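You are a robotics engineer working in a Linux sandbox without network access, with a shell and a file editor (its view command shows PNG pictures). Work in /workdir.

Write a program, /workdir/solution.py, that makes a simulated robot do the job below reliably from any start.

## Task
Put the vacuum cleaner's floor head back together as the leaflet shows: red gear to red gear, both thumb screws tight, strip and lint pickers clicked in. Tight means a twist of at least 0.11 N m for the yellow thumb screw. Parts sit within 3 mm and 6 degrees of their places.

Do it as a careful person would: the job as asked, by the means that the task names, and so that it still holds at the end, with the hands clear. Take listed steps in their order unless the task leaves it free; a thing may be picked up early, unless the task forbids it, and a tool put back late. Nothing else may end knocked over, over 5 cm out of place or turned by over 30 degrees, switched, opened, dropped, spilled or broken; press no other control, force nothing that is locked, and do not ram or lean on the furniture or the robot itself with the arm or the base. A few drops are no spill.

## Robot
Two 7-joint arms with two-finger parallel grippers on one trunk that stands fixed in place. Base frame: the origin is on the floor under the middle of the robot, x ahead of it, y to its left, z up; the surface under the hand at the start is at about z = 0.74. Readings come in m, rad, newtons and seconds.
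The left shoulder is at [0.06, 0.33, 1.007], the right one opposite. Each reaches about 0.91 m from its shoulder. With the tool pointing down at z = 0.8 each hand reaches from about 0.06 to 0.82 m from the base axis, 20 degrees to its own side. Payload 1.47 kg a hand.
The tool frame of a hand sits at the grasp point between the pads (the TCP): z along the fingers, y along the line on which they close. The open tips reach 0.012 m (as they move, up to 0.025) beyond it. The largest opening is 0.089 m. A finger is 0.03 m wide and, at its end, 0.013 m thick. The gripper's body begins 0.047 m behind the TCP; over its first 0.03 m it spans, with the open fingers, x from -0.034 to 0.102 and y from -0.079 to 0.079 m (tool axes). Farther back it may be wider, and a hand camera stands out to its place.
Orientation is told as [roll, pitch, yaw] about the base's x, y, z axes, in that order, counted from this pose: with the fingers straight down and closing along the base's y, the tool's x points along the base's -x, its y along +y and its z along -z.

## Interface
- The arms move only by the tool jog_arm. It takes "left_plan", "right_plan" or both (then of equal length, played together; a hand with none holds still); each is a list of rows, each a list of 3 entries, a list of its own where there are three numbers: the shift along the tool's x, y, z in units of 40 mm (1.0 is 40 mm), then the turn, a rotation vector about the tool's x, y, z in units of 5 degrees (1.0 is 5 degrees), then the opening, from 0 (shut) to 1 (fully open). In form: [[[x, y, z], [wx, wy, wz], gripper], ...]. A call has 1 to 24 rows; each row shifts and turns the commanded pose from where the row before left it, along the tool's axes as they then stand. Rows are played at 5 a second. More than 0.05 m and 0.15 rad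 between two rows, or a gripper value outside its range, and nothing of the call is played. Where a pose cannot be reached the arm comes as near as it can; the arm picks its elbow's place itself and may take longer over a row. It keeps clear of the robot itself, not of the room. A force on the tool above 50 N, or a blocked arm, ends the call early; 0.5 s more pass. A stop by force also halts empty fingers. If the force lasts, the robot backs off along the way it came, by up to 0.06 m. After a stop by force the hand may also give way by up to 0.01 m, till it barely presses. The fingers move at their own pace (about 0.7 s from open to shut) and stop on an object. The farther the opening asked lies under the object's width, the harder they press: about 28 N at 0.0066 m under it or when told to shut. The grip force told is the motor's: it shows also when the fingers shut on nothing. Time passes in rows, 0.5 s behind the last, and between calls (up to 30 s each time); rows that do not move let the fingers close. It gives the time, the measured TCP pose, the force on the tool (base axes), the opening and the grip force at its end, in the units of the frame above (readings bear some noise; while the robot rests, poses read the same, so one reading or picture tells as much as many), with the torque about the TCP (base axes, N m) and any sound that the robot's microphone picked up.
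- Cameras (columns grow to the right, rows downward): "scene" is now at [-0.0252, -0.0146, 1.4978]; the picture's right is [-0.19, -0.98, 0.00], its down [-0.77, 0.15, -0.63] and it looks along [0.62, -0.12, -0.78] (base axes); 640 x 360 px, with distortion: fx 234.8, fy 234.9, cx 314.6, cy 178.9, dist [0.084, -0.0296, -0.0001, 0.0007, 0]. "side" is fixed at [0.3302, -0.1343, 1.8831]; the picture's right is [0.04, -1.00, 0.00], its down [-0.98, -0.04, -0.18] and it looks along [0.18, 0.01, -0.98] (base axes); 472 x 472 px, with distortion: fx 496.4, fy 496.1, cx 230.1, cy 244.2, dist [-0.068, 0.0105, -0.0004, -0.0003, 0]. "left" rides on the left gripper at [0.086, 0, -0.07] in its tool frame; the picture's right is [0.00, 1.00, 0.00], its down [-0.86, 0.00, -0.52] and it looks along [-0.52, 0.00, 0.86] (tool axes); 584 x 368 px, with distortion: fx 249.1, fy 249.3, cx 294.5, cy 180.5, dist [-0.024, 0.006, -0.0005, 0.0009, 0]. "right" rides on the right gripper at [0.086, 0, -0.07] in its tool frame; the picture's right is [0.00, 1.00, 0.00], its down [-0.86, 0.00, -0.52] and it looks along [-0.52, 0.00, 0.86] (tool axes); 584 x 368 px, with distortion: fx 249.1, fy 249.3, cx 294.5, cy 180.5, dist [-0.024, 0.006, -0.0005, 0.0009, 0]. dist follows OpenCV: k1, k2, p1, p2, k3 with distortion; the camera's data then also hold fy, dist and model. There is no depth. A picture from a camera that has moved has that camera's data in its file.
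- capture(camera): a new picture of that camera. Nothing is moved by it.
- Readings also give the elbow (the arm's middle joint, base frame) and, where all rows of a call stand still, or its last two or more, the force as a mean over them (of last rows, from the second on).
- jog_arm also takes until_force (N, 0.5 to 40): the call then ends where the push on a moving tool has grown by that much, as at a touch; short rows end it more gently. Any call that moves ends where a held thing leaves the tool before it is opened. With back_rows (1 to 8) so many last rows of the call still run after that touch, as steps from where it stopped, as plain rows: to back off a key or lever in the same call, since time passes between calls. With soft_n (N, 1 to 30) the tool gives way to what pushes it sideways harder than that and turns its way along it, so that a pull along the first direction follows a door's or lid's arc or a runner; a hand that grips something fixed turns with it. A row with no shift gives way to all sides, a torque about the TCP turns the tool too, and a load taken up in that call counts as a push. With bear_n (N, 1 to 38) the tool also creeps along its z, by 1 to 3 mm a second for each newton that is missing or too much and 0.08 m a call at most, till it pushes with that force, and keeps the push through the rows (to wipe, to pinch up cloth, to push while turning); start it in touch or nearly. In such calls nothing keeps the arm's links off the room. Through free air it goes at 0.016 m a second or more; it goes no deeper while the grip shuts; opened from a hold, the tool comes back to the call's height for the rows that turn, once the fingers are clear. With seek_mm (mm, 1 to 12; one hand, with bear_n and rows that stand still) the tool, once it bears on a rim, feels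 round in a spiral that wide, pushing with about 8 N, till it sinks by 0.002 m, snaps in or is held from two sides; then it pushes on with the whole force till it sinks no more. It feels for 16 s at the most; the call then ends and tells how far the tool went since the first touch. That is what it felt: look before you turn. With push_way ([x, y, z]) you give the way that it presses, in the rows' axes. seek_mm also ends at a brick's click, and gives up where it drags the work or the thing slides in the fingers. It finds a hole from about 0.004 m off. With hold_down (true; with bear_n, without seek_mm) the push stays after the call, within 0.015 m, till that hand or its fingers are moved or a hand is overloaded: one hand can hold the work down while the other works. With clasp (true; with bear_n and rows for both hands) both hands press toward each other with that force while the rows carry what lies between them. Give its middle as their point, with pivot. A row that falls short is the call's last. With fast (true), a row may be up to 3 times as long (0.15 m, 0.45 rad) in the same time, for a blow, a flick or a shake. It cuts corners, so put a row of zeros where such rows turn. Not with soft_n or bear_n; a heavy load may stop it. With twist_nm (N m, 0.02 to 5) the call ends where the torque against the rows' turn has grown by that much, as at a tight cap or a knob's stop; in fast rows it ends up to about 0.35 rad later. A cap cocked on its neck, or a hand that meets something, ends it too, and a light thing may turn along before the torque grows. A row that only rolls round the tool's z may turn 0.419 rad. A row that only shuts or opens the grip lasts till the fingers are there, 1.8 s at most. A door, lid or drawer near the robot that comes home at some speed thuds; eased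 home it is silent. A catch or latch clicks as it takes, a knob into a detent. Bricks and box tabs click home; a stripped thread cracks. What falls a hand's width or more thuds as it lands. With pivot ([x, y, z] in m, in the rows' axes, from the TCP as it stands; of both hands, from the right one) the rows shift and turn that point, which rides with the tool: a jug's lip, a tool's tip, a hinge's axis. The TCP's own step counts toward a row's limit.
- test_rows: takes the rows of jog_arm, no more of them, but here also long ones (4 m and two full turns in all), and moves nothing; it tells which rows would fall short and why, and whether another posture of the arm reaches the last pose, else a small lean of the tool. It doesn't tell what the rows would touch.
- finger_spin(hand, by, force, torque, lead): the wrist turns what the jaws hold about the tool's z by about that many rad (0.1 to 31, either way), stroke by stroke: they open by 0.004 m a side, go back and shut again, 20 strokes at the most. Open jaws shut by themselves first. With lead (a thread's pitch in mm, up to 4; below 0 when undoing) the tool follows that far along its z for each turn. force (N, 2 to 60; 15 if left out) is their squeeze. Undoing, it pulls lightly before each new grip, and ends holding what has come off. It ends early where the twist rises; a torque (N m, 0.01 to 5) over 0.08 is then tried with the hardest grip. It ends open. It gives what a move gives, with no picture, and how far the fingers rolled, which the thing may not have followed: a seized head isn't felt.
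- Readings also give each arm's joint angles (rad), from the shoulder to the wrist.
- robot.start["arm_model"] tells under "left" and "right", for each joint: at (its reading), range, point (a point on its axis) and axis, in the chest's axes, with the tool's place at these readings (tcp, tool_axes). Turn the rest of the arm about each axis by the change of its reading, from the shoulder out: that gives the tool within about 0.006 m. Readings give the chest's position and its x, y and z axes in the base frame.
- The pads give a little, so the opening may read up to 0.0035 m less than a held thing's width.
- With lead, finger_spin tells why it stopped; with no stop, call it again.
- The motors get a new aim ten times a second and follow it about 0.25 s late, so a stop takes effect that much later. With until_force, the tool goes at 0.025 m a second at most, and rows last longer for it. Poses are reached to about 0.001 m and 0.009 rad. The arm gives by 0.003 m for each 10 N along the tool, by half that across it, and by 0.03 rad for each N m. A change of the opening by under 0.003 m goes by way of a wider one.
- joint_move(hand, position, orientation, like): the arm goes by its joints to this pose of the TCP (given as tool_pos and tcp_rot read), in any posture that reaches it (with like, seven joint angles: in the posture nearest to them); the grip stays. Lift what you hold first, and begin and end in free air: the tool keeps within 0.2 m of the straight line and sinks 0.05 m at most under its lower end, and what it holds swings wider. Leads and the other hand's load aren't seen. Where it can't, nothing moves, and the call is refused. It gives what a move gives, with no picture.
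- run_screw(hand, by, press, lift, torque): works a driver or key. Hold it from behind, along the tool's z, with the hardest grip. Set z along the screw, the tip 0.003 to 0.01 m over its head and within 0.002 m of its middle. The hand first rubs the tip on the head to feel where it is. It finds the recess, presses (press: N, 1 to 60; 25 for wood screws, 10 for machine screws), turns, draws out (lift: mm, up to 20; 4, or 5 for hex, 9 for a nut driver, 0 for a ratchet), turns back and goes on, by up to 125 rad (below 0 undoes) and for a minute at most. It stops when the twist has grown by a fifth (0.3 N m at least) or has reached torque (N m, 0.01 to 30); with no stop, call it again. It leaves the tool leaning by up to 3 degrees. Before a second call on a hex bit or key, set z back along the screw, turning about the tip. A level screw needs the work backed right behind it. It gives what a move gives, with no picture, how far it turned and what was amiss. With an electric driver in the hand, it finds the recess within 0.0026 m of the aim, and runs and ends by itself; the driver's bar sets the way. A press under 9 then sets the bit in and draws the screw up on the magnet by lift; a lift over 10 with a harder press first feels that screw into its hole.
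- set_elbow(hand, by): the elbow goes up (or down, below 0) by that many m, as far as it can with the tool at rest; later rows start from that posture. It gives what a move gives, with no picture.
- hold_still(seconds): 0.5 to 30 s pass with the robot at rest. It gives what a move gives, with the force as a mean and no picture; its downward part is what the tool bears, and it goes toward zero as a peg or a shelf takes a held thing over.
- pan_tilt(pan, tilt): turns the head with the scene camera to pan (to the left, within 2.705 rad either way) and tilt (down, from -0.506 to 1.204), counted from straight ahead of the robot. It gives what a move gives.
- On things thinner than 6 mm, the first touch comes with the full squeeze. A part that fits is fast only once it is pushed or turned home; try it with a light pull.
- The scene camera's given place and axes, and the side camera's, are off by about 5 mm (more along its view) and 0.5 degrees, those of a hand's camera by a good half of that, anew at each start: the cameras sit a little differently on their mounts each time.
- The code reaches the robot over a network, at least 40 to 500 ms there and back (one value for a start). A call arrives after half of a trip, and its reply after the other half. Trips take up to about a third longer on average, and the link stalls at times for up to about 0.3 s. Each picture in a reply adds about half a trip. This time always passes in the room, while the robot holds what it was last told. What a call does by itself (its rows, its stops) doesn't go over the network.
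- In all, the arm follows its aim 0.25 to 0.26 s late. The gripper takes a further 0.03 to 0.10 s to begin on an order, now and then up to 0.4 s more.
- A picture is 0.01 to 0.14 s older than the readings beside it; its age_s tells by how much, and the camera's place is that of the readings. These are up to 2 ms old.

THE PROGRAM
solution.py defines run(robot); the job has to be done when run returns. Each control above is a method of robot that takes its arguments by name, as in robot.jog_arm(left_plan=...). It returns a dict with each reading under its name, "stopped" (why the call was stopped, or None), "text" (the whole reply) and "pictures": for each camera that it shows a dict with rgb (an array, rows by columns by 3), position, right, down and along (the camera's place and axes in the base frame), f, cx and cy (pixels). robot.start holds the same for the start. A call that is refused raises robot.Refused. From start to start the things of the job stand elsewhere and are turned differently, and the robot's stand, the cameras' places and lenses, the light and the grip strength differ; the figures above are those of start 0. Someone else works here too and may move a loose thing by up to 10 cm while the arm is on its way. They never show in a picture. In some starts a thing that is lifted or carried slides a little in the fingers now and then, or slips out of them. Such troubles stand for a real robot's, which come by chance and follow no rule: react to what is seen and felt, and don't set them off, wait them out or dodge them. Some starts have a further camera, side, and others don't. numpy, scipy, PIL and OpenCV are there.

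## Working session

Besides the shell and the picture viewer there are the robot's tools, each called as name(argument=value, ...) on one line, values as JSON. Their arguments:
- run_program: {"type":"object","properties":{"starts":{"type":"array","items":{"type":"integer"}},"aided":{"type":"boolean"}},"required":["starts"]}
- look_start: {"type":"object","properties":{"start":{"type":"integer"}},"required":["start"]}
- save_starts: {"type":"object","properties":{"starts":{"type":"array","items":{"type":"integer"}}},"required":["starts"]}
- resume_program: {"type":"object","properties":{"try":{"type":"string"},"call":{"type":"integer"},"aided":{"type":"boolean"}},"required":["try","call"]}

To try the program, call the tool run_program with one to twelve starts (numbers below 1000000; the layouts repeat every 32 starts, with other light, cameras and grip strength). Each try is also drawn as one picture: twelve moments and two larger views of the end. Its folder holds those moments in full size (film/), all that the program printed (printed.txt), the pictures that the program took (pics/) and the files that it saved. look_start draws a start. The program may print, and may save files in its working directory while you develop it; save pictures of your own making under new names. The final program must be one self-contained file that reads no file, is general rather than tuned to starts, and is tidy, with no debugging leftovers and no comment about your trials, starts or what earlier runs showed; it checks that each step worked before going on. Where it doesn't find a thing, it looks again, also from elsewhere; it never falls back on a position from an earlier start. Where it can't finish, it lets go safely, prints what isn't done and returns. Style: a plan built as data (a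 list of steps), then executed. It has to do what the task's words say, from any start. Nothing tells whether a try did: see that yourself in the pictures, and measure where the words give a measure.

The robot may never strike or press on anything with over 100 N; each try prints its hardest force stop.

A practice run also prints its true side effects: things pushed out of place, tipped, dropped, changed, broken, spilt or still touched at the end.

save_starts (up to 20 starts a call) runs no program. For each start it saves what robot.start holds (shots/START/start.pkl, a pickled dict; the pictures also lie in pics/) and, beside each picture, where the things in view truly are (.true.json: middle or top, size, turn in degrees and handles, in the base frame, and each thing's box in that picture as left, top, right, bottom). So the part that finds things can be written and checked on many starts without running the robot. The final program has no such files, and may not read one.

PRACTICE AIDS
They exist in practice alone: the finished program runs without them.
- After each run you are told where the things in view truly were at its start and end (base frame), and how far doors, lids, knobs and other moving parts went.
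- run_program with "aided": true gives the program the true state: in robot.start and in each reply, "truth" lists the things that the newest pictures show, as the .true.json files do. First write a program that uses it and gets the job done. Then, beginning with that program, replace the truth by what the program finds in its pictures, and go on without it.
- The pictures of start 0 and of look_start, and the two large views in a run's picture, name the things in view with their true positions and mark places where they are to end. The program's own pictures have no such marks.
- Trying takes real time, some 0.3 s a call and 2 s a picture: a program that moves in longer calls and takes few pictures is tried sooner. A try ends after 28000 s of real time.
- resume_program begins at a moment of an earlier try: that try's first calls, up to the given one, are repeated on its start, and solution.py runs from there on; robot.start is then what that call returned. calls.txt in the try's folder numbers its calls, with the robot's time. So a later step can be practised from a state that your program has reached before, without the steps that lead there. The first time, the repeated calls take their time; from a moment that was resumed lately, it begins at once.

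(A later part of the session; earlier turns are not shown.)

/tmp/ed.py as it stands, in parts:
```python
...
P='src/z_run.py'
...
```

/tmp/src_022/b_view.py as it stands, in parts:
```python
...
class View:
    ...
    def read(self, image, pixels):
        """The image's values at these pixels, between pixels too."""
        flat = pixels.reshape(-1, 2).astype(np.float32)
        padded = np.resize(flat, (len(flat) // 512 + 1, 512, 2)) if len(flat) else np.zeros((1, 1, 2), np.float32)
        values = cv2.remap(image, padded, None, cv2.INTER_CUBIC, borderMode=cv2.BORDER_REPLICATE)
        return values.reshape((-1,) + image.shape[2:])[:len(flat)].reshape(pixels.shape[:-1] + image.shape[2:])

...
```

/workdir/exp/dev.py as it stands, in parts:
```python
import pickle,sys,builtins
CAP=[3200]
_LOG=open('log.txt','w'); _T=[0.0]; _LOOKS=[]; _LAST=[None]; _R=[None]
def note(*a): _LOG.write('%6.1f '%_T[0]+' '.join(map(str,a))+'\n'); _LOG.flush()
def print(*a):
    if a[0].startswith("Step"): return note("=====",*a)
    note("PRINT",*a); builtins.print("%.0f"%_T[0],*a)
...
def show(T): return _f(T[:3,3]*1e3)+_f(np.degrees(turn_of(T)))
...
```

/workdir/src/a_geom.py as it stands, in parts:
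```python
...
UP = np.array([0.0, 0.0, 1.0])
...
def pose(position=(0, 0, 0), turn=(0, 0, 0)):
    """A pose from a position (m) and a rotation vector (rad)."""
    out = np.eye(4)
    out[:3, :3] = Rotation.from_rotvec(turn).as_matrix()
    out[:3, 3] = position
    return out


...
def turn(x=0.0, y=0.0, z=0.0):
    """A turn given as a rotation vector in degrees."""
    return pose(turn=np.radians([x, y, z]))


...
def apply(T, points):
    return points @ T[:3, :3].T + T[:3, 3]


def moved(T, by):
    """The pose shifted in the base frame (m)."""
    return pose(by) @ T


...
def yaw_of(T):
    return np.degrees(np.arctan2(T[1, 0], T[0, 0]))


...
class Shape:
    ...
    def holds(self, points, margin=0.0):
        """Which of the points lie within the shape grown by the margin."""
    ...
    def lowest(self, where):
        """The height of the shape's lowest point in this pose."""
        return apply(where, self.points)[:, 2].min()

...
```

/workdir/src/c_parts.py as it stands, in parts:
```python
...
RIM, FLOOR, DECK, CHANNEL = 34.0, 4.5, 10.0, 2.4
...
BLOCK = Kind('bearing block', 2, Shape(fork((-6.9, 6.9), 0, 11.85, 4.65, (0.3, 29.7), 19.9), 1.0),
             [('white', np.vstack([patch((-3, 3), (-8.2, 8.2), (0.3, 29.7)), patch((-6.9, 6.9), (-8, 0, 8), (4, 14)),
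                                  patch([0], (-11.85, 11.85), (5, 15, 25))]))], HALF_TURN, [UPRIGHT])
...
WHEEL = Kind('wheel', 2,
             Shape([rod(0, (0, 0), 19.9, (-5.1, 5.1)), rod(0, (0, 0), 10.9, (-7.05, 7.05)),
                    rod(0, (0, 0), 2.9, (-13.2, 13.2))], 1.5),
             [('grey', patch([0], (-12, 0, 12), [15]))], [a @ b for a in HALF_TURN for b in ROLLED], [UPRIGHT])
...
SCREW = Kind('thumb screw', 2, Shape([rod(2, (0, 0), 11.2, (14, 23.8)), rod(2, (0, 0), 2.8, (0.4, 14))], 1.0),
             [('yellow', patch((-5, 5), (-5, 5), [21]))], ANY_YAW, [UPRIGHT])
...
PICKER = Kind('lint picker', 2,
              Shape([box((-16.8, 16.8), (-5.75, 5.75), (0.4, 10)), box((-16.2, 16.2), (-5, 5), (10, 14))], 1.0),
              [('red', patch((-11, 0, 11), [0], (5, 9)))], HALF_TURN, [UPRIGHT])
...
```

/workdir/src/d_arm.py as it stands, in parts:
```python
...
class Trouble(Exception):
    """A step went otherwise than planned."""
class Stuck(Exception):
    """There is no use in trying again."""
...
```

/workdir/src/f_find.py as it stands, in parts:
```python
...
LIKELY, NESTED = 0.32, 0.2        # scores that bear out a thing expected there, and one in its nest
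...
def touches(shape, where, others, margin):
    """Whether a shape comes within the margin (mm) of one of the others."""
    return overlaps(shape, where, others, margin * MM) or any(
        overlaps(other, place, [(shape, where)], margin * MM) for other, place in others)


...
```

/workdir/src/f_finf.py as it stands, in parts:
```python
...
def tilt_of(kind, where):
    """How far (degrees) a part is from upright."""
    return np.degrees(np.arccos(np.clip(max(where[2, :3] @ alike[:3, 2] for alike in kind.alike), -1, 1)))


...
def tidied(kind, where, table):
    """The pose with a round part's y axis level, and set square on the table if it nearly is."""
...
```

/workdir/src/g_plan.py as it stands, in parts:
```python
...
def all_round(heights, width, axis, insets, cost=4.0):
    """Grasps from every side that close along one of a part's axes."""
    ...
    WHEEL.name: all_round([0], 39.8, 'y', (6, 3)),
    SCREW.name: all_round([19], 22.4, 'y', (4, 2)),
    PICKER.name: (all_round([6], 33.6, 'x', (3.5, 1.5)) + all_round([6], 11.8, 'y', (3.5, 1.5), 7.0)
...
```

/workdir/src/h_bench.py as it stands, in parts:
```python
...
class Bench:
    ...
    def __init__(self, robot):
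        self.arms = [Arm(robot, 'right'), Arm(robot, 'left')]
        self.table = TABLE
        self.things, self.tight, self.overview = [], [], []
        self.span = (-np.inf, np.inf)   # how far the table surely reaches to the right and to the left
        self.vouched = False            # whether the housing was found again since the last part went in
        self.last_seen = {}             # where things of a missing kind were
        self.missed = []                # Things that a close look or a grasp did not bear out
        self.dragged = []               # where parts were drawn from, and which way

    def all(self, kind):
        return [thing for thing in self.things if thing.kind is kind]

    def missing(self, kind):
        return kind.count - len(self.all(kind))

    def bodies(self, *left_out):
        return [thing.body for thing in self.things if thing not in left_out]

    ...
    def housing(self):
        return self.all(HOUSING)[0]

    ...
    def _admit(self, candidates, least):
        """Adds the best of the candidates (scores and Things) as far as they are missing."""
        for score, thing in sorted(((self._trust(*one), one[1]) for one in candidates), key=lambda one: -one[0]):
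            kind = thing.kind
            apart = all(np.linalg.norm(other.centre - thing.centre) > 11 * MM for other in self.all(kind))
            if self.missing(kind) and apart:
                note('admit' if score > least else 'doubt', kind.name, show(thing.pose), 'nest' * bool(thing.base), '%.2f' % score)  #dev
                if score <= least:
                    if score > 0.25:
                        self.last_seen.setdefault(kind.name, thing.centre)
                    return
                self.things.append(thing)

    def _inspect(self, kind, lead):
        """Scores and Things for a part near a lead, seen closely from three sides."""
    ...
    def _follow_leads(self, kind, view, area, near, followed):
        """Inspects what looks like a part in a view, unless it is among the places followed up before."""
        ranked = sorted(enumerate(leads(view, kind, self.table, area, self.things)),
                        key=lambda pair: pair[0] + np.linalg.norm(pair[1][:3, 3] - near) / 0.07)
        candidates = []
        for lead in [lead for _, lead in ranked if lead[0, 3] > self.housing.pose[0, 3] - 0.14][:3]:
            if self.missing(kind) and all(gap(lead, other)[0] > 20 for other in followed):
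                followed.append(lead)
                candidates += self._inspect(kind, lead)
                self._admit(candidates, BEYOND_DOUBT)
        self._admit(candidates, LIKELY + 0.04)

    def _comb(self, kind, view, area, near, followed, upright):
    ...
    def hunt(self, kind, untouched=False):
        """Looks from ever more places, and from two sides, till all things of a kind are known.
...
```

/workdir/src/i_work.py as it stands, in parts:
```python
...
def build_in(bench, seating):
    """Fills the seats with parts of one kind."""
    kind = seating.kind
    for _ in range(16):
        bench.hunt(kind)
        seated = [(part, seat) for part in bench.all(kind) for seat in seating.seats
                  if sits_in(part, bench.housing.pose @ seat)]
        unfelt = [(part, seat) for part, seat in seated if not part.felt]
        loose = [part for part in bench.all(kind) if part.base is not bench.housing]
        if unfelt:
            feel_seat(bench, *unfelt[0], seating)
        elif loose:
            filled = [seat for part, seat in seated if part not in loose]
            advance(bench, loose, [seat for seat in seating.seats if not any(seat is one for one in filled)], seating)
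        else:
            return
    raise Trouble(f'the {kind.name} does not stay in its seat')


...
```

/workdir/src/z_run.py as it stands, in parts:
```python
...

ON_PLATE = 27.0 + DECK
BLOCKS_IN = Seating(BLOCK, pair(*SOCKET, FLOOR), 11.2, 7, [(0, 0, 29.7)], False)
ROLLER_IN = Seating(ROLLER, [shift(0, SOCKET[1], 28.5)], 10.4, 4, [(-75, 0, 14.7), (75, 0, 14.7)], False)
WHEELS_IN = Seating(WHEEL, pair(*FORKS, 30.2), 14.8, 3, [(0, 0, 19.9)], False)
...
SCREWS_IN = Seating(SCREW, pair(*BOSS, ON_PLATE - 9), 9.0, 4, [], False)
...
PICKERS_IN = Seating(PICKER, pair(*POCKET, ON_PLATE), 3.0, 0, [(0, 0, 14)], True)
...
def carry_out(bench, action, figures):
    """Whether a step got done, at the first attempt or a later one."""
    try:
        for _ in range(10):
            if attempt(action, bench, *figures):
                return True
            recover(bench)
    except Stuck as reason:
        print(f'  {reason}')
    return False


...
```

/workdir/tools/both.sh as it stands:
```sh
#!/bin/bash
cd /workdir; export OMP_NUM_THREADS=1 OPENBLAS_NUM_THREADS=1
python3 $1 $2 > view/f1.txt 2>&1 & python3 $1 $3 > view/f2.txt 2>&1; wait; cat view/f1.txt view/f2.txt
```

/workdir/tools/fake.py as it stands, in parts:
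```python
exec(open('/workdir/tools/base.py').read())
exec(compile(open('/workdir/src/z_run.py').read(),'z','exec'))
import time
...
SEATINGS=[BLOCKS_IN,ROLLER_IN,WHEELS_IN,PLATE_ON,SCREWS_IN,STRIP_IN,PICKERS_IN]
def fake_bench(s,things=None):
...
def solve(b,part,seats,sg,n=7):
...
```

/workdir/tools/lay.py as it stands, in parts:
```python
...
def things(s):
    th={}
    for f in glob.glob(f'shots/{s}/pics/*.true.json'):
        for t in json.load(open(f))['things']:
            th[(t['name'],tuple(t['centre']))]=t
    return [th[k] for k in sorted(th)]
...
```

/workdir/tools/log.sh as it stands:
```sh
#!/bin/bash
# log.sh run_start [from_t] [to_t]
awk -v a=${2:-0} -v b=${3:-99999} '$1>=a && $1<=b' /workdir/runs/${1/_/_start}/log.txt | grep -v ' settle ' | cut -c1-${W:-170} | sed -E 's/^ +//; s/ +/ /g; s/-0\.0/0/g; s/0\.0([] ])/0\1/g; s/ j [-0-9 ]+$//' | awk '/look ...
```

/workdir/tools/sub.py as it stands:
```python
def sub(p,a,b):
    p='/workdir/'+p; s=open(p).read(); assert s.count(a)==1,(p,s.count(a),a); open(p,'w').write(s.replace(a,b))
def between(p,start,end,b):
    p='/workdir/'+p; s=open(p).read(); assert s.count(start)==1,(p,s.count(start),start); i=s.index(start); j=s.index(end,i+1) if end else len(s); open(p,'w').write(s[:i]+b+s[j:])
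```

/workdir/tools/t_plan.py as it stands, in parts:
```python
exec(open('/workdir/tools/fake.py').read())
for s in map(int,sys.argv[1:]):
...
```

```bash
cd /workdir; export OMP_NUM_THREADS=1
python3 - <<'E'
exec(open('tools/sub.py').read())
between('tools/fake.py',"                ax=W[:3,np.abs","            part.base=None","                W=topple(part.kind,W,b.table); out[-1]+='(%d>%d)'%(t,tilt_of(part.kind,W))\n")
open('tools/fake.py','a').write('''
_COM={}
def com(kind):
    if kind.name not in _COM:
        s=kind.shape; g=np.random.default_rng(0).uniform(s.low,s.high,(60000,3)); _COM[kind.name]=g[s.holds(g)].mean(0)
    return _COM[kind.name]
def topple(kind,W,table):
    c=com(kind); P=kind.shape.points-c; R=W[:3,:3]; h=lambda R:-(P@R[2]).min()
    steps=[Rotation.from_rotvec(np.radians(a)*np.array([np.cos(t),np.sin(t),0])).as_matrix() for a in (.5,1.5) for t in np.radians(np.arange(0,360,15))]
    for _ in range(400):
        R2=min((S@R for S in steps),key=h)
        if h(R2)>h(R)-2e-6: break
        R=R2
    V=np.eye(4); V[:3,:3]=R; V[:3,3]=apply(W,c)-R@c
    return tidied(kind,moved(V,UP*(table-kind.shape.lowest(V))),table)
''')
E
sed -n '/^def solve/,/^_COM/p' tools/fake.py
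cat > tools/t_rest.py <<'E'
exec(open('/workdir/tools/fake.py').read())
K={'screw':(SCREW,SCREWS_IN),'block':(BLOCK,BLOCKS_IN),'picker':(PICKER,PICKERS_IN),'wheel':(WHEEL,WHEELS_IN)}
RESTS={'screw':[turn(x=180),turn(x=90)],'block':[turn(x=180),turn(x=90),turn(y=90)],'picker':[turn(x=180),turn(x=90),turn(y=90)],'wheel':[turn(y=50)]}
for name in sys.argv[1].split(','):
  kind,sg=K[name]
  for s in map(int,sys.argv[2].split(',')):
    for ri,rest in enumerate(RESTS[name]):
      if len(sys.argv)>3 and str(ri) not in sys.argv[3]: continue
      b=fake_bench(s); rng=np.random.default_rng(s*7+ri); t0=time.time()
      order=[g.kind for g in SEATINGS]
      for g in SEATINGS[:order.index(kind)]:
          for p,seat in zip(b.all(g.kind),g.seats): p.base=b.housing; p.pose=b.housing.pose@seat
      part=b.all(kind)[0]; home=part.centre
      for _ in range(200):
          W=pose(home*(1,1,0)+(*rng.uniform(-.08,.08,2),.8))@turn(z=rng.uniform(0,360))@rest; W=topple(kind,W,b.table)
          if not touches(kind.shape,W,b.bodies(part),3): break
      part.base=None; part.pose=W
      print(name,s,'tilt %d'%tilt_of(kind,W),np.round(W[:2,3]*1e3),' '.join(solve(b,part,sg.seats[:1],sg,5)),'%.0fs'%(time.time()-t0),flush=True)
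E
python3 -c "
exec(open('/workdir/tools/fake.py').read())
for k in (SCREW,BLOCK,PICKER,WHEEL): print(k.name,com(k)*1e3)"
timeout 560 tools/both.sh tools/t_rest.py "screw,block 0,3" "picker,wheel 0,3"
```

```text
def solve(b,part,seats,sg,n=7):
    out=[]
    for _ in range(n):
        what,x=decide(b,part,seats,sg); out.append(what+(f'{x.arm.side[0]}{x.cost:.0f}' if isinstance(x,Move) else ''))
        if what in('go','hand','NONE'): break
        if what=='drag': b.dragged.append((part.centre,x)); part.pose=moved(part.pose,x*(.5 if part.kind is ROLLER else 1))
        else:
            W=x.place.pose; t=tilt_of(part.kind,W)
            if what=='tumble' and t>1:
                W=topple(part.kind,W,b.table); out[-1]+='(%d>%d)'%(t,tilt_of(part.kind,W))
            part.base=None; part.pose=W
    return out

_COM={}
thumb screw [ 0.04571465 -0.0477283  17.93077315]
bearing block [ 0.03153959 -0.06385439 13.46892954]
lint picker [ 0.0754482  -0.02156145  6.94062223]
wheel [ 0.01641487  0.00413423 -0.00120134]
screw 0 tilt 179 [522. 288.] tumblel11(130>179) tumblel11(130>179) tumblel11(130>179) tumblel11(130>179) tumblel11(130>179) 118s
screw 0 tilt 90 [601. 310.] tumblel19 gol0 6s
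screw 3 tilt 179 [528.   5.] tumbler11(130>179) tumblel11(130>179) tumblel11(130>179) tumblel11(130>179) tumblel11(130>179) 154s
screw 3 tilt 90 [508. -19.] tumblel10(29>58) gor8 27s
block 0 tilt 180 [459.  46.] tumblel15(89>90) stopl17 gor0 14s
block 0 tilt 90 [439. 155.] stopr17 gol0 5s
block 0 tilt 90 [399.  51.] tumblel17(9>0) gol0 8s
block 3 tilt 180 [590. 255.] tumblel15(89>90) stopr17 gol0 8s
block 3 tilt 90 [524. 190.] stopr17 gor0 3s
block 3 tilt 90 [576. 261.] stopl18 gor0 2s
picker 0 tilt 180 [523.  65.] tumblel22(89>90) tumblel17(9>0) gor0 7s
picker 0 tilt 90 [503. 174.] tumblel12(29>0) gol0 4s
picker 0 tilt 90 [463.  70.] tumbler16(9>0) gor0 5s
picker 3 tilt 180 [454.  -8.] tumblel19(89>90) tumblel16(9>0) gor0 8s
picker 3 tilt 90 [434. -32.] tumblel9(50>90) tumblel12(29>0) gor0 20s
picker 3 tilt 90 [440.  -2.] tumblel19 gor0 6s
wheel 0 tilt 64 [762.  40.] stopl15 gol1 15s
wheel 3 tilt 64 [617. -27.] stopr13 gol1 21s
```

```bash
cd /workdir; export OMP_NUM_THREADS=1
python3 - <<'E'
exec(open('tools/sub.py').read())
sub('src/g_plan.py',"SCREW.name: all_round([19], 22.4, 'y', (4, 2)),","SCREW.name: all_round([19], 22.4, 'y', (4, 2)) + all_round([15], 22.4, 'y', (4, 2.5), 5.0),")
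sub('tools/t_rest.py',"'screw':[turn(x=180),turn(x=90)]","'screw':[turn(x=180),turn(x=90),turn(x=58)]")
E
./mk.sh; cat mk.sh; head -5 tools/base.py
timeout 560 tools/both.sh tools/t_rest.py "screw 0,3,30,7,1,2 0" "screw 4,5,6,8,9,10 0"
```

```text
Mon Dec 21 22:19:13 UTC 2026
#!/bin/bash
# mk.sh [final] [extra.py]
cd /workdir
if [ "$1" = final ]; then cat src/[a-z]_*.py | grep -v '#dev$' > solution.py
else cat src/[a-z]_*.py exp/dev.py $1 > solution.py; fi
(cd /tmp; python3 -c "exec(open('/workdir/solution.py').read())"); date
import glob,pickle,sys,os
sys.path.insert(0,'/workdir/tools')
for _f in sorted(glob.glob('/workdir/src/[a-y]_*.py')): exec(compile(open(_f).read(),_f,'exec'))
def load(f):
    d=pickle.load(open(f,'rb')); l=Lens(); l.mount=d['mount']; l.wood=d.get('wood',np.array([-.05,.33,.05])); v=View(d,l,d['told']@inverse(CAMERA),d['opening']); v.d=d; v.name=os.path.basename(f)[:-4]; return v
screw 0 tilt 179 [522. 288.] tumblel16(100>89) stopr15 gor0 31s
screw 3 tilt 179 [528.   5.] tumbler16(100>89) stopl15 gor0 39s
screw 30 tilt 179 [ 314. -157.] tumblel16(100>89) stopr15 gor0 49s
screw 7 tilt 179 [404. 332.] tumblel16(100>89) stopr15 gol0 36s
screw 1 tilt 179 [330.  52.] tumbler16(100>89) stopl16 gor0 51s
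screw 2 tilt 179 [582. 262.] tumblel16(100>89) stopr15 gor0 38s
screw 4 tilt 179 [760.   2.] tumbler16(100>89) stopr17 gor0 22s
screw 5 tilt 179 [515. 254.] tumblel16(100>89) stopr15 gol0 31s
screw 6 tilt 179 [526.  74.] tumblel16(100>89) tumblel11(50>58) tumblel9(19>58) stopl15 gor0 80s
screw 8 tilt 179 [542.  31.] tumbler16(100>89) stopl15 gor0 40s
screw 9 tilt 179 [402.  85.] tumbler16(100>89) stopl15 gor0 47s
screw 10 tilt 179 [439. -25.] tumblel16(100>89) stopr15 gol0 51s
```

```bash
cd /workdir; export OMP_NUM_THREADS=1
python3 - <<'E'
exec(open('tools/sub.py').read())
sub('src/h_bench.py','''        """Adds the best of the candidates (scores and Things) as far as they are missing."""
''','''        """Adds the best of the candidates (scores and Things) that are missing. Returns one left in doubt, if any."""
''')
sub('src/h_bench.py','''                if score <= least:
                    if score > 0.25:
                        self.last_seen.setdefault(kind.name, thing.centre)
                    return
                self.things.append(thing)
''','''                if score > least:
                    self.things.append(thing)
                elif score > 0.25:
                    self.last_seen.setdefault(kind.name, thing.centre)
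                    return thing
        return None
''')
sub('src/h_bench.py','''        self._admit(candidates, LIKELY + 0.04)
''','''        doubted = self._admit(candidates, LIKELY + 0.04)
        for _ in range(2):   # a part that was still rolling shows better later on
            if doubted:
                lead = pose(doubted.centre) @ turn(z=yaw_of(doubted.pose))
                doubted = self._admit(self._inspect(kind, lead), LIKELY + 0.04)
''')
sub('src/h_bench.py',"note('admit' if score > least else 'doubt', kind.name, show(thing.pose), 'nest' * bool(thing.base), '%.2f' % score)  #dev",
 "if score > least or score > 0.2: note('admit' if score > least else 'doubt', kind.name, show(thing.pose), 'nest' * bool(thing.base), '%.2f' % score)  #dev")
sub('src/h_bench.py','''        self.dragged = []               # where parts were drawn from, and which way
''','''        self.dragged = []               # where parts were drawn from, and which way
        self.deadline = np.inf          # the time by which the step in hand is given up

    @property
    def time(self):
        return max(arm.reply['t'] for arm in self.arms)
''')
sub('src/i_work.py','''    for _ in range(16):
        bench.hunt(kind)
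''','''    while bench.time < bench.deadline:
        bench.hunt(kind)
''')
sub('src/i_work.py',"    raise Trouble(f'the {kind.name} does not stay in its seat')","    raise Stuck(f'the {kind.name} does not get into its seat')")
sub('src/z_run.py','''    try:
        for _ in range(10):
''','''    bench.deadline = bench.time + PATIENCE
    try:
        for _ in range(16):
''')
sub('src/z_run.py','''ON_PLATE = 27.0 + DECK
''','''PATIENCE = 3000.0   # s for one step
ON_PLATE = 27.0 + DECK
''')
E
grep -n "LIKELY\b.*=\|SURE.*=" src/*.py | head -3; sed -n '/^def build_in/,/^def screw_height/p' src/i_work.py
```

```text
src/f_find.py:6:BEYOND_DOUBT, SURE = 0.55, 0.42   # scores that prove a thing in any pose, and an upright one
src/f_find.py:7:LIKELY, NESTED = 0.32, 0.2        # scores that bear out a thing expected there, and one in its nest
def build_in(bench, seating):
    """Fills the seats with parts of one kind."""
    kind = seating.kind
    while bench.time < bench.deadline:
        bench.hunt(kind)
        seated = [(part, seat) for part in bench.all(kind) for seat in seating.seats
                  if sits_in(part, bench.housing.pose @ seat)]
        unfelt = [(part, seat) for part, seat in seated if not part.felt]
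        loose = [part for part in bench.all(kind) if part.base is not bench.housing]
        if unfelt:
            feel_seat(bench, *unfelt[0], seating)
        elif loose:
            filled = [seat for part, seat in seated if part not in loose]
            advance(bench, loose, [seat for seat in seating.seats if not any(seat is one for one in filled)], seating)
        else:
            return
    raise Stuck(f'the {kind.name} does not get into its seat')


def screw_height(bench, arm, screw):
```

```bash
cd /workdir; sed -i 's/^PATIENCE = 3000.0 /PATIENCE = 6000.0 /' src/z_run.py; sed -i 's/^CAP=\[3200\]/CAP=[2600]/' exp/dev.py; ./mk.sh
```

```text
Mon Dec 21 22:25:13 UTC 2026
```

run_program(starts=[62,71,77,81,82,83,85,87])

```text
start 62: the program ran to its end; ended at 1322 s after 685 calls; force stops 0; side effects: none; picture: runs/026_start62/film.png
truly, at the start (base frame, m): vacuum head housing middle [0.46, -0.203, 0.757], turned -88.0 degrees; brush roller middle [0.671, -0.185, 0.77], turned -89.0 degrees; sole plate middle [0.523, -0.539, 0.749], turned 78.0 degrees; white bearing block middle [0.335, 0.068, 0.755], turned -25.0 degrees; grey wheel middle [0.544, 0.109, 0.768], turned -59.0 degrees; white bearing block middle [0.415, 0.09, 0.755], turned -101.0 degrees; grey wheel middle [0.58, 0.049, 0.768], turned -59.0 degrees; rubber strip middle [0.619, -0.186, 0.754], turned -89.0 degrees; yellow thumb screw middle [0.373, 0.146, 0.752], turned -157.0 degrees; red lint picker middle [0.42, 0.029, 0.747], turned 84.0 degrees; yellow thumb screw middle [0.328, -0.151, 0.752], turned -94.0 degrees; red lint picker middle [0.45, 0.195, 0.747], turned 52.0 degrees; wheel holder middle [0.542, 0.066, 0.755], turned -59.0 degrees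; roller stand middle [0.649, -0.186, 0.756], turned -89.0 degrees
truly, at the end (base frame, m): vacuum head housing middle [0.462, -0.203, 0.757], turned -91.0 degrees; brush roller middle [0.397, -0.202, 0.768], turned -91.0 degrees; sole plate middle [0.434, -0.202, 0.776], turned -91.0 degrees; white bearing block middle [0.399, -0.085, 0.759], turned -91.0 degrees; grey wheel middle [0.475, -0.258, 0.77], turned -91.0 degrees; white bearing block middle [0.396, -0.319, 0.759], turned -91.0 degrees; grey wheel middle [0.475, -0.148, 0.77], turned -91.0 degrees; rubber strip middle [0.437, -0.202, 0.786], turned -91.0 degrees; yellow thumb screw middle [0.474, -0.314, 0.775], turned -174.0 degrees; red lint picker middle [0.475, -0.224, 0.784], turned 89.0 degrees; yellow thumb screw middle [0.477, -0.092, 0.775], turned -119.0 degrees; red lint picker middle [0.476, -0.181, 0.784], turned 89.0 degrees
498   the fingers did not get the sole plate
1315 The floor head is together.

start 71: the program ran to its end; ended at 1279 s after 660 calls; force stops 0; side effects: none; picture: runs/026_start71/film.png
truly, at the start (base frame, m): vacuum head housing middle [0.459, -0.116, 0.757], turned -91.0 degrees; brush roller middle [0.731, -0.09, 0.755], turned 91.0 degrees; sole plate middle [0.524, -0.445, 0.749], turned 163.0 degrees; white bearing block middle [0.344, 0.252, 0.755], turned 27.0 degrees; grey wheel middle [0.609, 0.17, 0.768], turned -98.0 degrees; white bearing block middle [0.492, 0.16, 0.755], turned 25.0 degrees; grey wheel middle [0.598, 0.101, 0.768], turned -98.0 degrees; rubber strip middle [0.615, -0.156, 0.754], turned -85.0 degrees; yellow thumb screw middle [0.457, 0.091, 0.752], turned 48.0 degrees; red lint picker middle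 [0.409, 0.124, 0.747], turned -177.0 degrees; yellow thumb screw middle [0.426, 0.317, 0.752], turned 163.0 degrees; red lint picker middle [0.32, -0.019, 0.747], turned 94.0 degrees; roller stand middle [0.645, -0.154, 0.756], turned -85.0 degrees; wheel holder middle [0.58, 0.139, 0.755], turned -98.0 degrees
truly, at the end (base frame, m): vacuum head housing middle [0.458, -0.116, 0.757], turned -91.0 degrees; brush roller middle [0.393, -0.113, 0.768], turned -91.0 degrees; sole plate middle [0.429, -0.115, 0.776], turned -92.0 degrees; white bearing block middle [0.39, -0.231, 0.759], turned 89.0 degrees; grey wheel middle [0.472, -0.061, 0.77], turned -91.0 degrees; white bearing block middle [0.395, 0.003, 0.759], turned 89.0 degrees; grey wheel middle [0.469, -0.171, 0.77], turned -91.0 degrees; rubber strip middle [0.432, -0.115, 0.786], turned -92.0 degrees; yellow thumb screw middle [0.468, -0.227, 0.775], turned 29.0 degrees; red lint picker middle [0.47, -0.138, 0.784], turned -92.0 degrees; yellow thumb screw middle [0.473, -0.005, 0.775], turned 140.0 degrees; red lint picker middle [0.471, -0.095, 0.784], turned 88.0 degrees
1272 The floor head is together.

start 77: the program ran to its end; ended at 2609 s after 1053 calls; force stops 0; side effects: vh bearing1 is still touched; picture: runs/026_start77/film.png
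truly, at the start (base frame, m): vacuum head housing middle [0.54, -0.195, 0.757], turned -98.0 degrees; brush roller middle [0.755, -0.179, 0.77], turned -92.0 degrees; sole plate middle [0.576, -0.524, 0.749], turned -16.0 degrees; white bearing block middle [0.679, 0.205, 0.755], turned 50.0 degrees; grey wheel middle [0.653, 0.096, 0.768], turned -111.0 degrees; white bearing block middle [0.829, -0.043, 0.755], turned 175.0 degrees; grey wheel middle [0.627, 0.031, 0.768], turned -111.0 degrees; rubber strip middle [0.703, -0.177, 0.754], turned -92.0 degrees; yellow thumb screw middle [0.457, 0.15, 0.752], turned 93.0 degrees; red lint picker middle [0.776, 0.076, 0.747], turned -9.0 degrees; yellow thumb screw middle [0.519, 0.193, 0.752], turned -13.0 degrees; red lint picker middle [0.499, 0.029, 0.747], turned -24.0 degrees; wheel holder middle [0.618, 0.072, 0.755], turned -111.0 degrees; roller stand middle [0.733, -0.178, 0.756], turned -92.0 degrees
truly, at the end (base frame, m): vacuum head housing middle [0.541, -0.197, 0.757], turned -98.0 degrees; brush roller middle [0.755, -0.179, 0.77], turned -92.0 degrees; sole plate middle [0.576, -0.524, 0.749], turned -16.0 degrees; white bearing block middle [0.493, -0.072, 0.759], turned 82.0 degrees; grey wheel middle [0.653, 0.096, 0.768], turned -111.0 degrees; white bearing block middle [0.321, -0.503, 0.969], turned -70.0 degrees; grey wheel middle [0.627, 0.031, 0.768], turned -111.0 degrees; rubber strip middle [0.703, -0.177, 0.754], turned -92.0 degrees; yellow thumb screw middle [0.457, 0.15, 0.752], turned 93.0 degrees; red lint picker middle [0.776, 0.076, 0.747], turned -9.0 degrees; yellow thumb screw middle [0.519, 0.193, 0.752], turned -13.0 degrees; red lint picker middle [0.499, 0.029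, 0.747], turned -24.0 degrees
244   the bearing block is not where it was
1362   the fingers did not get the bearing block
2386   no finger gets at the bearing block
2601   dev time cap
2601 Not done: bearing blocks into their sockets; roller into the blocks, red gear to red gear; wheels into their forks; sole plate onto the housing; thumb screws in and tight; strip clicked into its channel; lint pickers clicked into their pockets

start 81: the program ran to its end; ended at 1234 s after 679 calls; force stops 0; side effects: none; picture: runs/026_start81/film.png
truly, at the start (base frame, m): vacuum head housing middle [0.488, -0.108, 0.757], turned -98.0 degrees; brush roller middle [0.723, -0.068, 0.77], turned -89.0 degrees; sole plate middle [0.617, -0.454, 0.749], turned -25.0 degrees; white bearing block middle [0.426, 0.238, 0.755], turned 79.0 degrees; grey wheel middle [0.65, 0.211, 0.768], turned -87.0 degrees; white bearing block middle [0.559, 0.321, 0.755], turned -113.0 degrees; grey wheel middle [0.654, 0.141, 0.768], turned -87.0 degrees; rubber strip middle [0.671, -0.069, 0.754], turned -89.0 degrees; yellow thumb screw middle [0.72, 0.223, 0.752], turned -27.0 degrees; red lint picker middle [0.432, 0.101, 0.747], turned 164.0 degrees; yellow thumb screw middle [0.478, 0.11, 0.752], turned 101.0 degrees; red lint picker middle [0.482, 0.264, 0.747], turned -6.0 degrees; wheel holder middle [0.629, 0.175, 0.755], turned -87.0 degrees; roller stand middle [0.701, -0.068, 0.756], turned -89.0 degrees
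truly, at the end (base frame, m): vacuum head housing middle [0.485, -0.107, 0.757], turned -98.0 degrees; brush roller middle [0.421, -0.098, 0.768], turned -98.0 degrees; sole plate middle [0.457, -0.102, 0.776], turned -98.0 degrees; white bearing block middle [0.438, 0.018, 0.759], turned 82.0 degrees; grey wheel middle [0.506, -0.054, 0.77], turned -98.0 degrees; white bearing block middle [0.405, -0.213, 0.759], turned -98.0 degrees; grey wheel middle [0.491, -0.163, 0.77], turned -98.0 degrees; rubber strip middle [0.46, -0.103, 0.786], turned -98.0 degrees; yellow thumb screw middle [0.514, 0.001, 0.775], turned -43.0 degrees; red lint picker middle [0.495, -0.13, 0.784], turned 82.0 degrees; yellow thumb screw middle [0.483, -0.218, 0.775], turned 90.0 degrees; red lint picker middle [0.502, -0.087, 0.784], turned 82.0 degrees
1226 The floor head is together.

start 82: the program ran to its end; ended at 1175 s after 672 calls; force stops 0; side effects: none; picture: runs/026_start82/film.png
truly, at the start (base frame, m): vacuum head housing middle [0.597, -0.153, 0.757], turned -83.0 degrees; brush roller middle [0.811, -0.092, 0.77], turned -95.0 degrees; sole plate middle [0.703, -0.413, 0.749], turned -1.0 degrees; white bearing block middle [0.583, 0.115, 0.755], turned -148.0 degrees; grey wheel middle [0.725, 0.207, 0.768], turned -82.0 degrees; white bearing block middle [0.669, 0.034, 0.755], turned 178.0 degrees; grey wheel middle [0.734, 0.138, 0.768], turned -82.0 degrees; rubber strip middle [0.76, -0.087, 0.754], turned -95.0 degrees; yellow thumb screw middle [0.503, 0.2, 0.752], turned -151.0 degrees; red lint picker middle [0.616, 0.046, 0.747], turned -13.0 degrees; yellow thumb screw middle [0.588, 0.165, 0.752], turned -176.0 degrees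; red lint picker middle [0.802, 0.2, 0.747], turned -129.0 degrees; wheel holder middle [0.706, 0.169, 0.755], turned -82.0 degrees
truly, at the end (base frame, m): vacuum head housing middle [0.591, -0.153, 0.757], turned -84.0 degrees; brush roller middle [0.526, -0.161, 0.768], turned -84.0 degrees; sole plate middle [0.563, -0.156, 0.776], turned -84.0 degrees; white bearing block middle [0.539, -0.276, 0.759], turned -84.0 degrees; grey wheel middle [0.61, -0.206, 0.77], turned -84.0 degrees; white bearing block middle [0.514, -0.044, 0.759], turned -84.0 degrees; grey wheel middle [0.598, -0.097, 0.77], turned -84.0 degrees; rubber strip middle [0.566, -0.156, 0.786], turned -84.0 degrees; yellow thumb screw middle [0.616, -0.262, 0.775], turned -163.0 degrees; red lint picker middle [0.607, -0.173, 0.784], turned -84.0 degrees; yellow thumb screw middle [0.593, -0.041, 0.775], turned 171.0 degrees; red lint picker middle [0.602, -0.13, 0.784], turned -84.0 degrees
1171 The floor head is together.

start 83: the program ran to its end; ended at 1160 s after 692 calls; force stops 0; side effects: none; picture: runs/026_start83/film.png
truly, at the start (base frame, m): vacuum head housing middle [0.455, -0.247, 0.757], turned -90.0 degrees; brush roller middle [0.668, -0.258, 0.77], turned -94.0 degrees; sole plate middle [0.51, -0.58, 0.749], turned 29.0 degrees; white bearing block middle [0.345, 0.014, 0.755], turned -50.0 degrees; grey wheel middle [0.519, 0.056, 0.768], turned -81.0 degrees; white bearing block middle [0.611, 0.061, 0.755], turned 95.0 degrees; grey wheel middle [0.53, -0.013, 0.768], turned -81.0 degrees; rubber strip middle [0.617, -0.254, 0.754], turned -94.0 degrees; yellow thumb screw middle [0.627, -0.057, 0.752], turned 8.0 degrees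; red lint picker middle [0.421, 0.147, 0.747], turned 82.0 degrees; yellow thumb screw middle [0.318, -0.195, 0.752], turned -44.0 degrees; red lint picker middle [0.396, -0.042, 0.747], turned -110.0 degrees; wheel holder middle [0.501, 0.018, 0.755], turned -81.0 degrees; roller stand middle [0.647, -0.256, 0.756], turned -94.0 degrees; leaflet middle [0.839, -0.221, 0.873], turned -91.0 degrees
truly, at the end (base frame, m): vacuum head housing middle [0.452, -0.248, 0.757], turned -89.0 degrees; brush roller middle [0.388, -0.249, 0.768], turned -89.0 degrees; sole plate middle [0.424, -0.248, 0.776], turned -89.0 degrees; white bearing block middle [0.386, -0.132, 0.759], turned -89.0 degrees; grey wheel middle [0.466, -0.303, 0.77], turned 90.0 degrees; white bearing block middle [0.389, -0.366, 0.759], turned 91.0 degrees; grey wheel middle [0.464, -0.193, 0.77], turned -90.0 degrees; rubber strip middle [0.426, -0.248, 0.786], turned -89.0 degrees; yellow thumb screw middle [0.467, -0.359, 0.775], turned -11.0 degrees; red lint picker middle [0.465, -0.226, 0.784], turned 91.0 degrees; yellow thumb screw middle [0.464, -0.137, 0.775], turned -60.0 degrees; red lint picker middle [0.466, -0.269, 0.784], turned -89.0 degrees
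419   the right hand was held up on its way: stopped in row 9 (right hand): the held thing left the tool; the commanded pose is now the measured one
1158 The floor head is together.

start 85: the program ran to its end; ended at 1187 s after 658 calls; force stops 0; side effects: none; picture: runs/026_start85/film.png
truly, at the start (base frame, m): vacuum head housing middle [0.555, -0.15, 0.757], turned -90.0 degrees; brush roller middle [0.761, -0.121, 0.77], turned -92.0 degrees; sole plate middle [0.67, -0.47, 0.749], turned 83.0 degrees; white bearing block middle [0.495, 0.107, 0.755], turned 58.0 degrees; grey wheel middle [0.72, 0.144, 0.768], turned -94.0 degrees; white bearing block middle [0.577, 0.046, 0.755], turned -126.0 degrees; grey wheel middle [0.715, 0.075, 0.768], turned -94.0 degrees; rubber strip middle [0.709, -0.119, 0.754], turned -92.0 degrees; yellow thumb screw middle [0.809, 0.165, 0.752], turned -154.0 degrees; red lint picker middle [0.601, 0.25, 0.747], turned -86.0 degrees; yellow thumb screw middle [0.663, 0.249, 0.752], turned -162.0 degrees; red lint picker middle [0.464, 0.033, 0.747], turned -100.0 degrees; wheel holder middle [0.694, 0.111, 0.755], turned -94.0 degrees
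truly, at the end (base frame, m): vacuum head housing middle [0.552, -0.149, 0.757], turned -89.0 degrees; brush roller middle [0.487, -0.148, 0.768], turned -90.0 degrees; sole plate middle [0.523, -0.148, 0.776], turned -89.0 degrees; white bearing block middle [0.488, -0.266, 0.759], turned 90.0 degrees; grey wheel middle [0.564, -0.094, 0.77], turned -90.0 degrees; white bearing block middle [0.486, -0.032, 0.759], turned -89.0 degrees; grey wheel middle [0.565, -0.203, 0.77], turned -89.0 degrees; rubber strip middle [0.526, -0.148, 0.786], turned -89.0 degrees; yellow thumb screw middle [0.566, -0.259, 0.775], turned 166.0 degrees; red lint picker middle [0.565, -0.127, 0.784], turned -89.0 degrees; yellow thumb screw middle [0.564, -0.037, 0.775], turned 175.0 degrees; red lint picker middle [0.565, -0.17, 0.784], turned -89.0 degrees
1179 The floor head is together.

start 87: the program ran to its end; ended at 1129 s after 631 calls; force stops 0; side effects: none; picture: runs/026_start87/film.png
truly, at the start (base frame, m): vacuum head housing middle [0.476, -0.088, 0.757], turned -91.0 degrees; brush roller middle [0.704, -0.07, 0.77], turned -100.0 degrees; sole plate middle [0.608, -0.468, 0.749], turned 82.0 degrees; white bearing block middle [0.636, 0.304, 0.755], turned -116.0 degrees; grey wheel middle [0.639, 0.205, 0.768], turned -97.0 degrees; white bearing block middle [0.431, 0.221, 0.755], turned 117.0 degrees; grey wheel middle [0.631, 0.136, 0.768], turned -97.0 degrees; rubber strip middle [0.653, -0.061, 0.754], turned -100.0 degrees; yellow thumb screw middle [0.49, 0.16, 0.752], turned -73.0 degrees; red lint picker middle [0.494, 0.262, 0.747], turned -107.0 degrees; yellow thumb screw middle [0.709, 0.196, 0.752], turned 94.0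 degrees; red lint picker middle [0.743, 0.137, 0.747], turned -142.0 degrees; wheel holder middle [0.612, 0.173, 0.755], turned -97.0 degrees
truly, at the end (base frame, m): vacuum head housing middle [0.472, -0.083, 0.757], turned -91.0 degrees; brush roller middle [0.406, -0.081, 0.768], turned -91.0 degrees; sole plate middle [0.443, -0.083, 0.776], turned -91.0 degrees; white bearing block middle [0.409, 0.035, 0.759], turned -91.0 degrees; grey wheel middle [0.486, -0.028, 0.77], turned -91.0 degrees; white bearing block middle [0.404, -0.199, 0.759], turned 89.0 degrees; grey wheel middle [0.483, -0.138, 0.77], turned -91.0 degrees; rubber strip middle [0.446, -0.083, 0.786], turned -91.0 degrees; yellow thumb screw middle [0.483, -0.194, 0.775], turned -114.0 degrees; red lint picker middle [0.485, -0.062, 0.784], turned -91.0 degrees; yellow thumb screw middle [0.487, 0.027, 0.775], turned 75.0 degrees; red lint picker middle [0.484, -0.105, 0.784], turned -91.0 degrees
1123 The floor head is together.
```

```bash
cd /workdir; tools/log.sh 026_77 200 2700 | grep -vE "inspect|follow|memorise|hover|test_rows|confirm (wheel|roller)" | sed -E 's/(#[0-9]+[lr] )+//; s/bearing //' | cut -c1-150 | head -120
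```

```text
202.7 touch [0.3 0.3 8.5][0 0.1 -0.1] F [0.6 0.1 0.1] w 23.9 STOP
205.1 bear [1.3 -1.0 -1.2][-0.1 -0.1 0] F [-2.1 1.7 6.5] w 23.9 
211.3 housing [0.5 -0.7 0][0 0 -0.1] 0.61
224.2 press [1.1 -0.4 -0.8][-0.2 -0.1 0] F [-2.7 2.2 8.6] w 0 
226.1 FELT block [-0.8] ''
227.4 housing [-0.4 -0.9 0][0 0 -0.4] 0.66
227.4 TAKE block right cost 1.4 lean 0 w 24 [631.3 -609.3 744.7][0 0 74.0]
244.2 confirm block [0 0.4 0][0 0 4.7] 0.07 (wide 0.09)
244.2 PRINT the block is not where it was
252.0 housing [0.1 -0.2 0][0 0 -0.1] 0.69
336.6 doubt block [846.7 -503.7 753.4][-84.0 -36.9 -32.2] 0.32
389.7 doubt block [846.7 -503.7 753.4][-84.0 -36.9 -32.2] 0.32
389.7 doubt block [846.7 -503.7 753.4][-84.0 -36.9 -32.2] 0.32
444.4 admit block [844.3 -444.8 753.3][39.1 101.0 -98.6] 0.38
444.4 DRAG block right [-0.7 0.7 0] lean 45
484.0 on top [-0.6 0.1 -6.1][0.1 0 -0.1] F [-1.2 -0.1 0] w 0 
484.0 dragged [-0.6 0.1 -6.1][0.1 0 -0.1] F [-1.2 -0.1 0] w 0 
526.0 doubt block [846.9 -503.2 753.3][-83.9 -36.7 -32.4] 0.30
573.2 doubt block [856.0 -439.6 777.3][-100 86.6 -20.5] 0.32
623.6 doubt block [856.0 -439.6 777.3][-100 86.6 -20.5] 0.32
623.6 doubt block [856.0 -439.6 777.3][-100 86.6 -20.5] 0.32
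674.0 doubt block [859.3 -440.6 790.9][-70.4 -128.8 -103.6] 0.21
674.0 doubt block [859.5 -441.0 790.6][-99.8 49.0 1.6] 0.20
674.0 doubt block [856.9 -436.3 798.2][-113.7 -33.6 -58.2] 0.20
731.4 doubt block [860.6 -409.6 786.3][-81.6 -45.6 -41.0] 0.20
782.7 doubt block [860.6 -409.6 786.3][-81.6 -45.6 -41.0] 0.20
782.7 doubt block [860.6 -409.6 786.3][-81.6 -45.6 -41.0] 0.20
850.8 doubt block [634.3 -528.5 782.1][84.7 83.2 17.2] 0.30
898.3 doubt block [506.2 -318.5 756.7][-88.1 7.8 -4.8] 0.37
946.3 doubt block [506.2 -318.5 756.7][-88.1 7.8 -4.8] 0.37
946.3 admit block [506.2 -318.5 756.7][-88.1 7.8 -4.8] 0.37
946.3 DRAG block right [0.7 0.7 0] lean 0
985.7 on top [0.4 0.3 -3.5][0.1 -0.2 0] F [0.3 -0.5 0.7] w 0 STOP
986.8 dragged [0.7 0.7 -3.5][0 -0.1 -0.1] F [-1.7 -0.8 2.3] w 0 
1021.5 doubt block [510.5 -319.1 756.9][-1.8 119.6 114.8] 0.27
1073.1 doubt block [510.5 -319.1 756.9][-1.8 119.6 114.8] 0.27
1117.5 doubt block [510.5 -319.1 756.9][-1.8 119.6 114.8] 0.27
1117.5 doubt block [510.5 -319.1 756.9][-1.8 119.6 114.8] 0.27
1166.4 doubt block [515.0 -289.1 756.6][89.0 -15.0 2.2] 0.23
1166.4 doubt block [509.1 -317.3 752.2][3.0 104.0 128.4] 0.23
1166.4 doubt block [509.7 -307.1 772.5][-13.4 -170.9 -33.4] 0.21
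1166.4 doubt block [506.9 -318.3 758.5][17.7 126.2 123.2] 0.20
1220.3 doubt block [376.8 -525.2 771.6][1.5 164.4 -10.3] 0.27
1268.5 doubt block [632.7 -526.0 784.7][93.4 86.4 10.7] 0.30
1268.5 doubt block [632.7 -526.0 784.7][93.4 86.4 10.7] 0.30
1317.7 admit block [623.9 -533.9 776.2][-78.6 79.9 -90.3] 0.36
1317.7 TUMBLE 95 30
1317.7 TAKE block right cost 12.1 lean 23 w 14 [623.9 -533.9 776.2][-78.6 79.9 -90.3]
1350.4 confirm block [-0.2 1.0 0][0 0 -2.9] 0.39 (wide 0.39)
1358.2 bad grip [0.1 0.3 -0.7][0.2 0 0.1] F [0.1 0.1 -0.1] w 0 
1362.2 PRINT the fingers did not get the block
1373.6 housing [0.4 0.3 0][0 0 0] 0.70
1502.8 doubt block [843.4 -472.3 756.0][31.5 106.5 -104.8] 0.34
1502.8 doubt block [843.4 -472.3 756.0][31.5 106.5 -104.8] 0.34
1551.4 doubt block [845.2 -501.9 753.6][-85.2 -31.2 -26.5] 0.33
1598.8 doubt block [845.4 -502.5 753.9][-86.3 -31.0 -26.5] 0.31
1762.1 doubt block [633.1 -527.0 782.4][84.9 83.7 15.8] 0.26
1812.0 doubt block [514.7 -288.9 756.8][90.3 -12.7 0.2] 0.28
1859.1 doubt block [514.7 -288.9 756.8][90.3 -12.7 0.2] 0.28
1859.1 doubt block [514.7 -288.9 756.8][90.3 -12.7 0.2] 0.28
1912.0 doubt block [518.4 -319.9 742.7][-46.5 80.2 121.6] 0.27
1960 doubt block [506.6 -317.3 758.9][-18.2 -125.3 -127.3] 0.20
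2287.9 doubt block [840.6 -231.2 767.2][87.6 45.2 101.8] 0.21
2287.9 doubt block [860.7 -241.2 786.3][-68.6 -109.2 -13.8] 0.20
2287.9 doubt block [855.0 -239.0 798.5][-168.8 20.1 -13.2] 0.20
2337.3 doubt block [841.5 -202.3 751.8][57.5 -40.7 26.6] 0.27
2386.3 doubt block [841.0 -234.8 766.4][-69.2 102.3 -36.3] 0.50
2386.3 admit block [841.0 -234.8 766.4][-69.2 102.3 -36.3] 0.50
2386.3 PRINT no finger gets at the block
2429.5 housing [-0.2 -0.1 0][0 0 0] 0.70
2460 doubt block [841.1 -234.7 766.3][-68.9 102.1 -36.8] 0.50
2509.4 admit block [829.1 -43.5 739.7][0 0 175.2] 0.63
2509.4 TAKE block right cost 14.4 lean 30 w 24 [829.1 -43.5 739.7][0 0 175.2]
2536.2 confirm block [-0.3 0.5 0][0 0 1.1] 0.62 (wide 0.62)
2543.1 shut [0.3 -0.2 0.1][0.1 0 0.3] F [0.2 -0.1 0.3] w 24.2 
2546.9 carry lean 30 stop 0.0
2567.3 touch [0.4 0.3 -0.2][0.1 -0.2 0] F [0.5 0.4 0.1] w 24.2 STOP
2570.8 TAKE block right cost 1.3 lean 0 w 24 [622.5 -282.8 740][0 0 -98.2]
2576.0 confirm block [-0.3 0.5 0][0 0 -1.2] 0.57 (wide 0.57)
2587.5 shut [0.2 0.5 -0.2][0 -0.3 0.3] F [0 0 -0.1] w 24.2 
2591.4 carry lean 0 stop 7.0
2597.0 housing [0.7 -0.1 0][0 0 -0.1] 0.71
2601.2 PRINT dev time cap
2601.2 PRINT Not done: blocks into their sockets; roller into the blocks, red gear to red gear; wheels into their forks; sole plate onto the housing; 
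2608.9 END [('housing', '[513.2 -193.0 740][0 0 -98.3]')]
```

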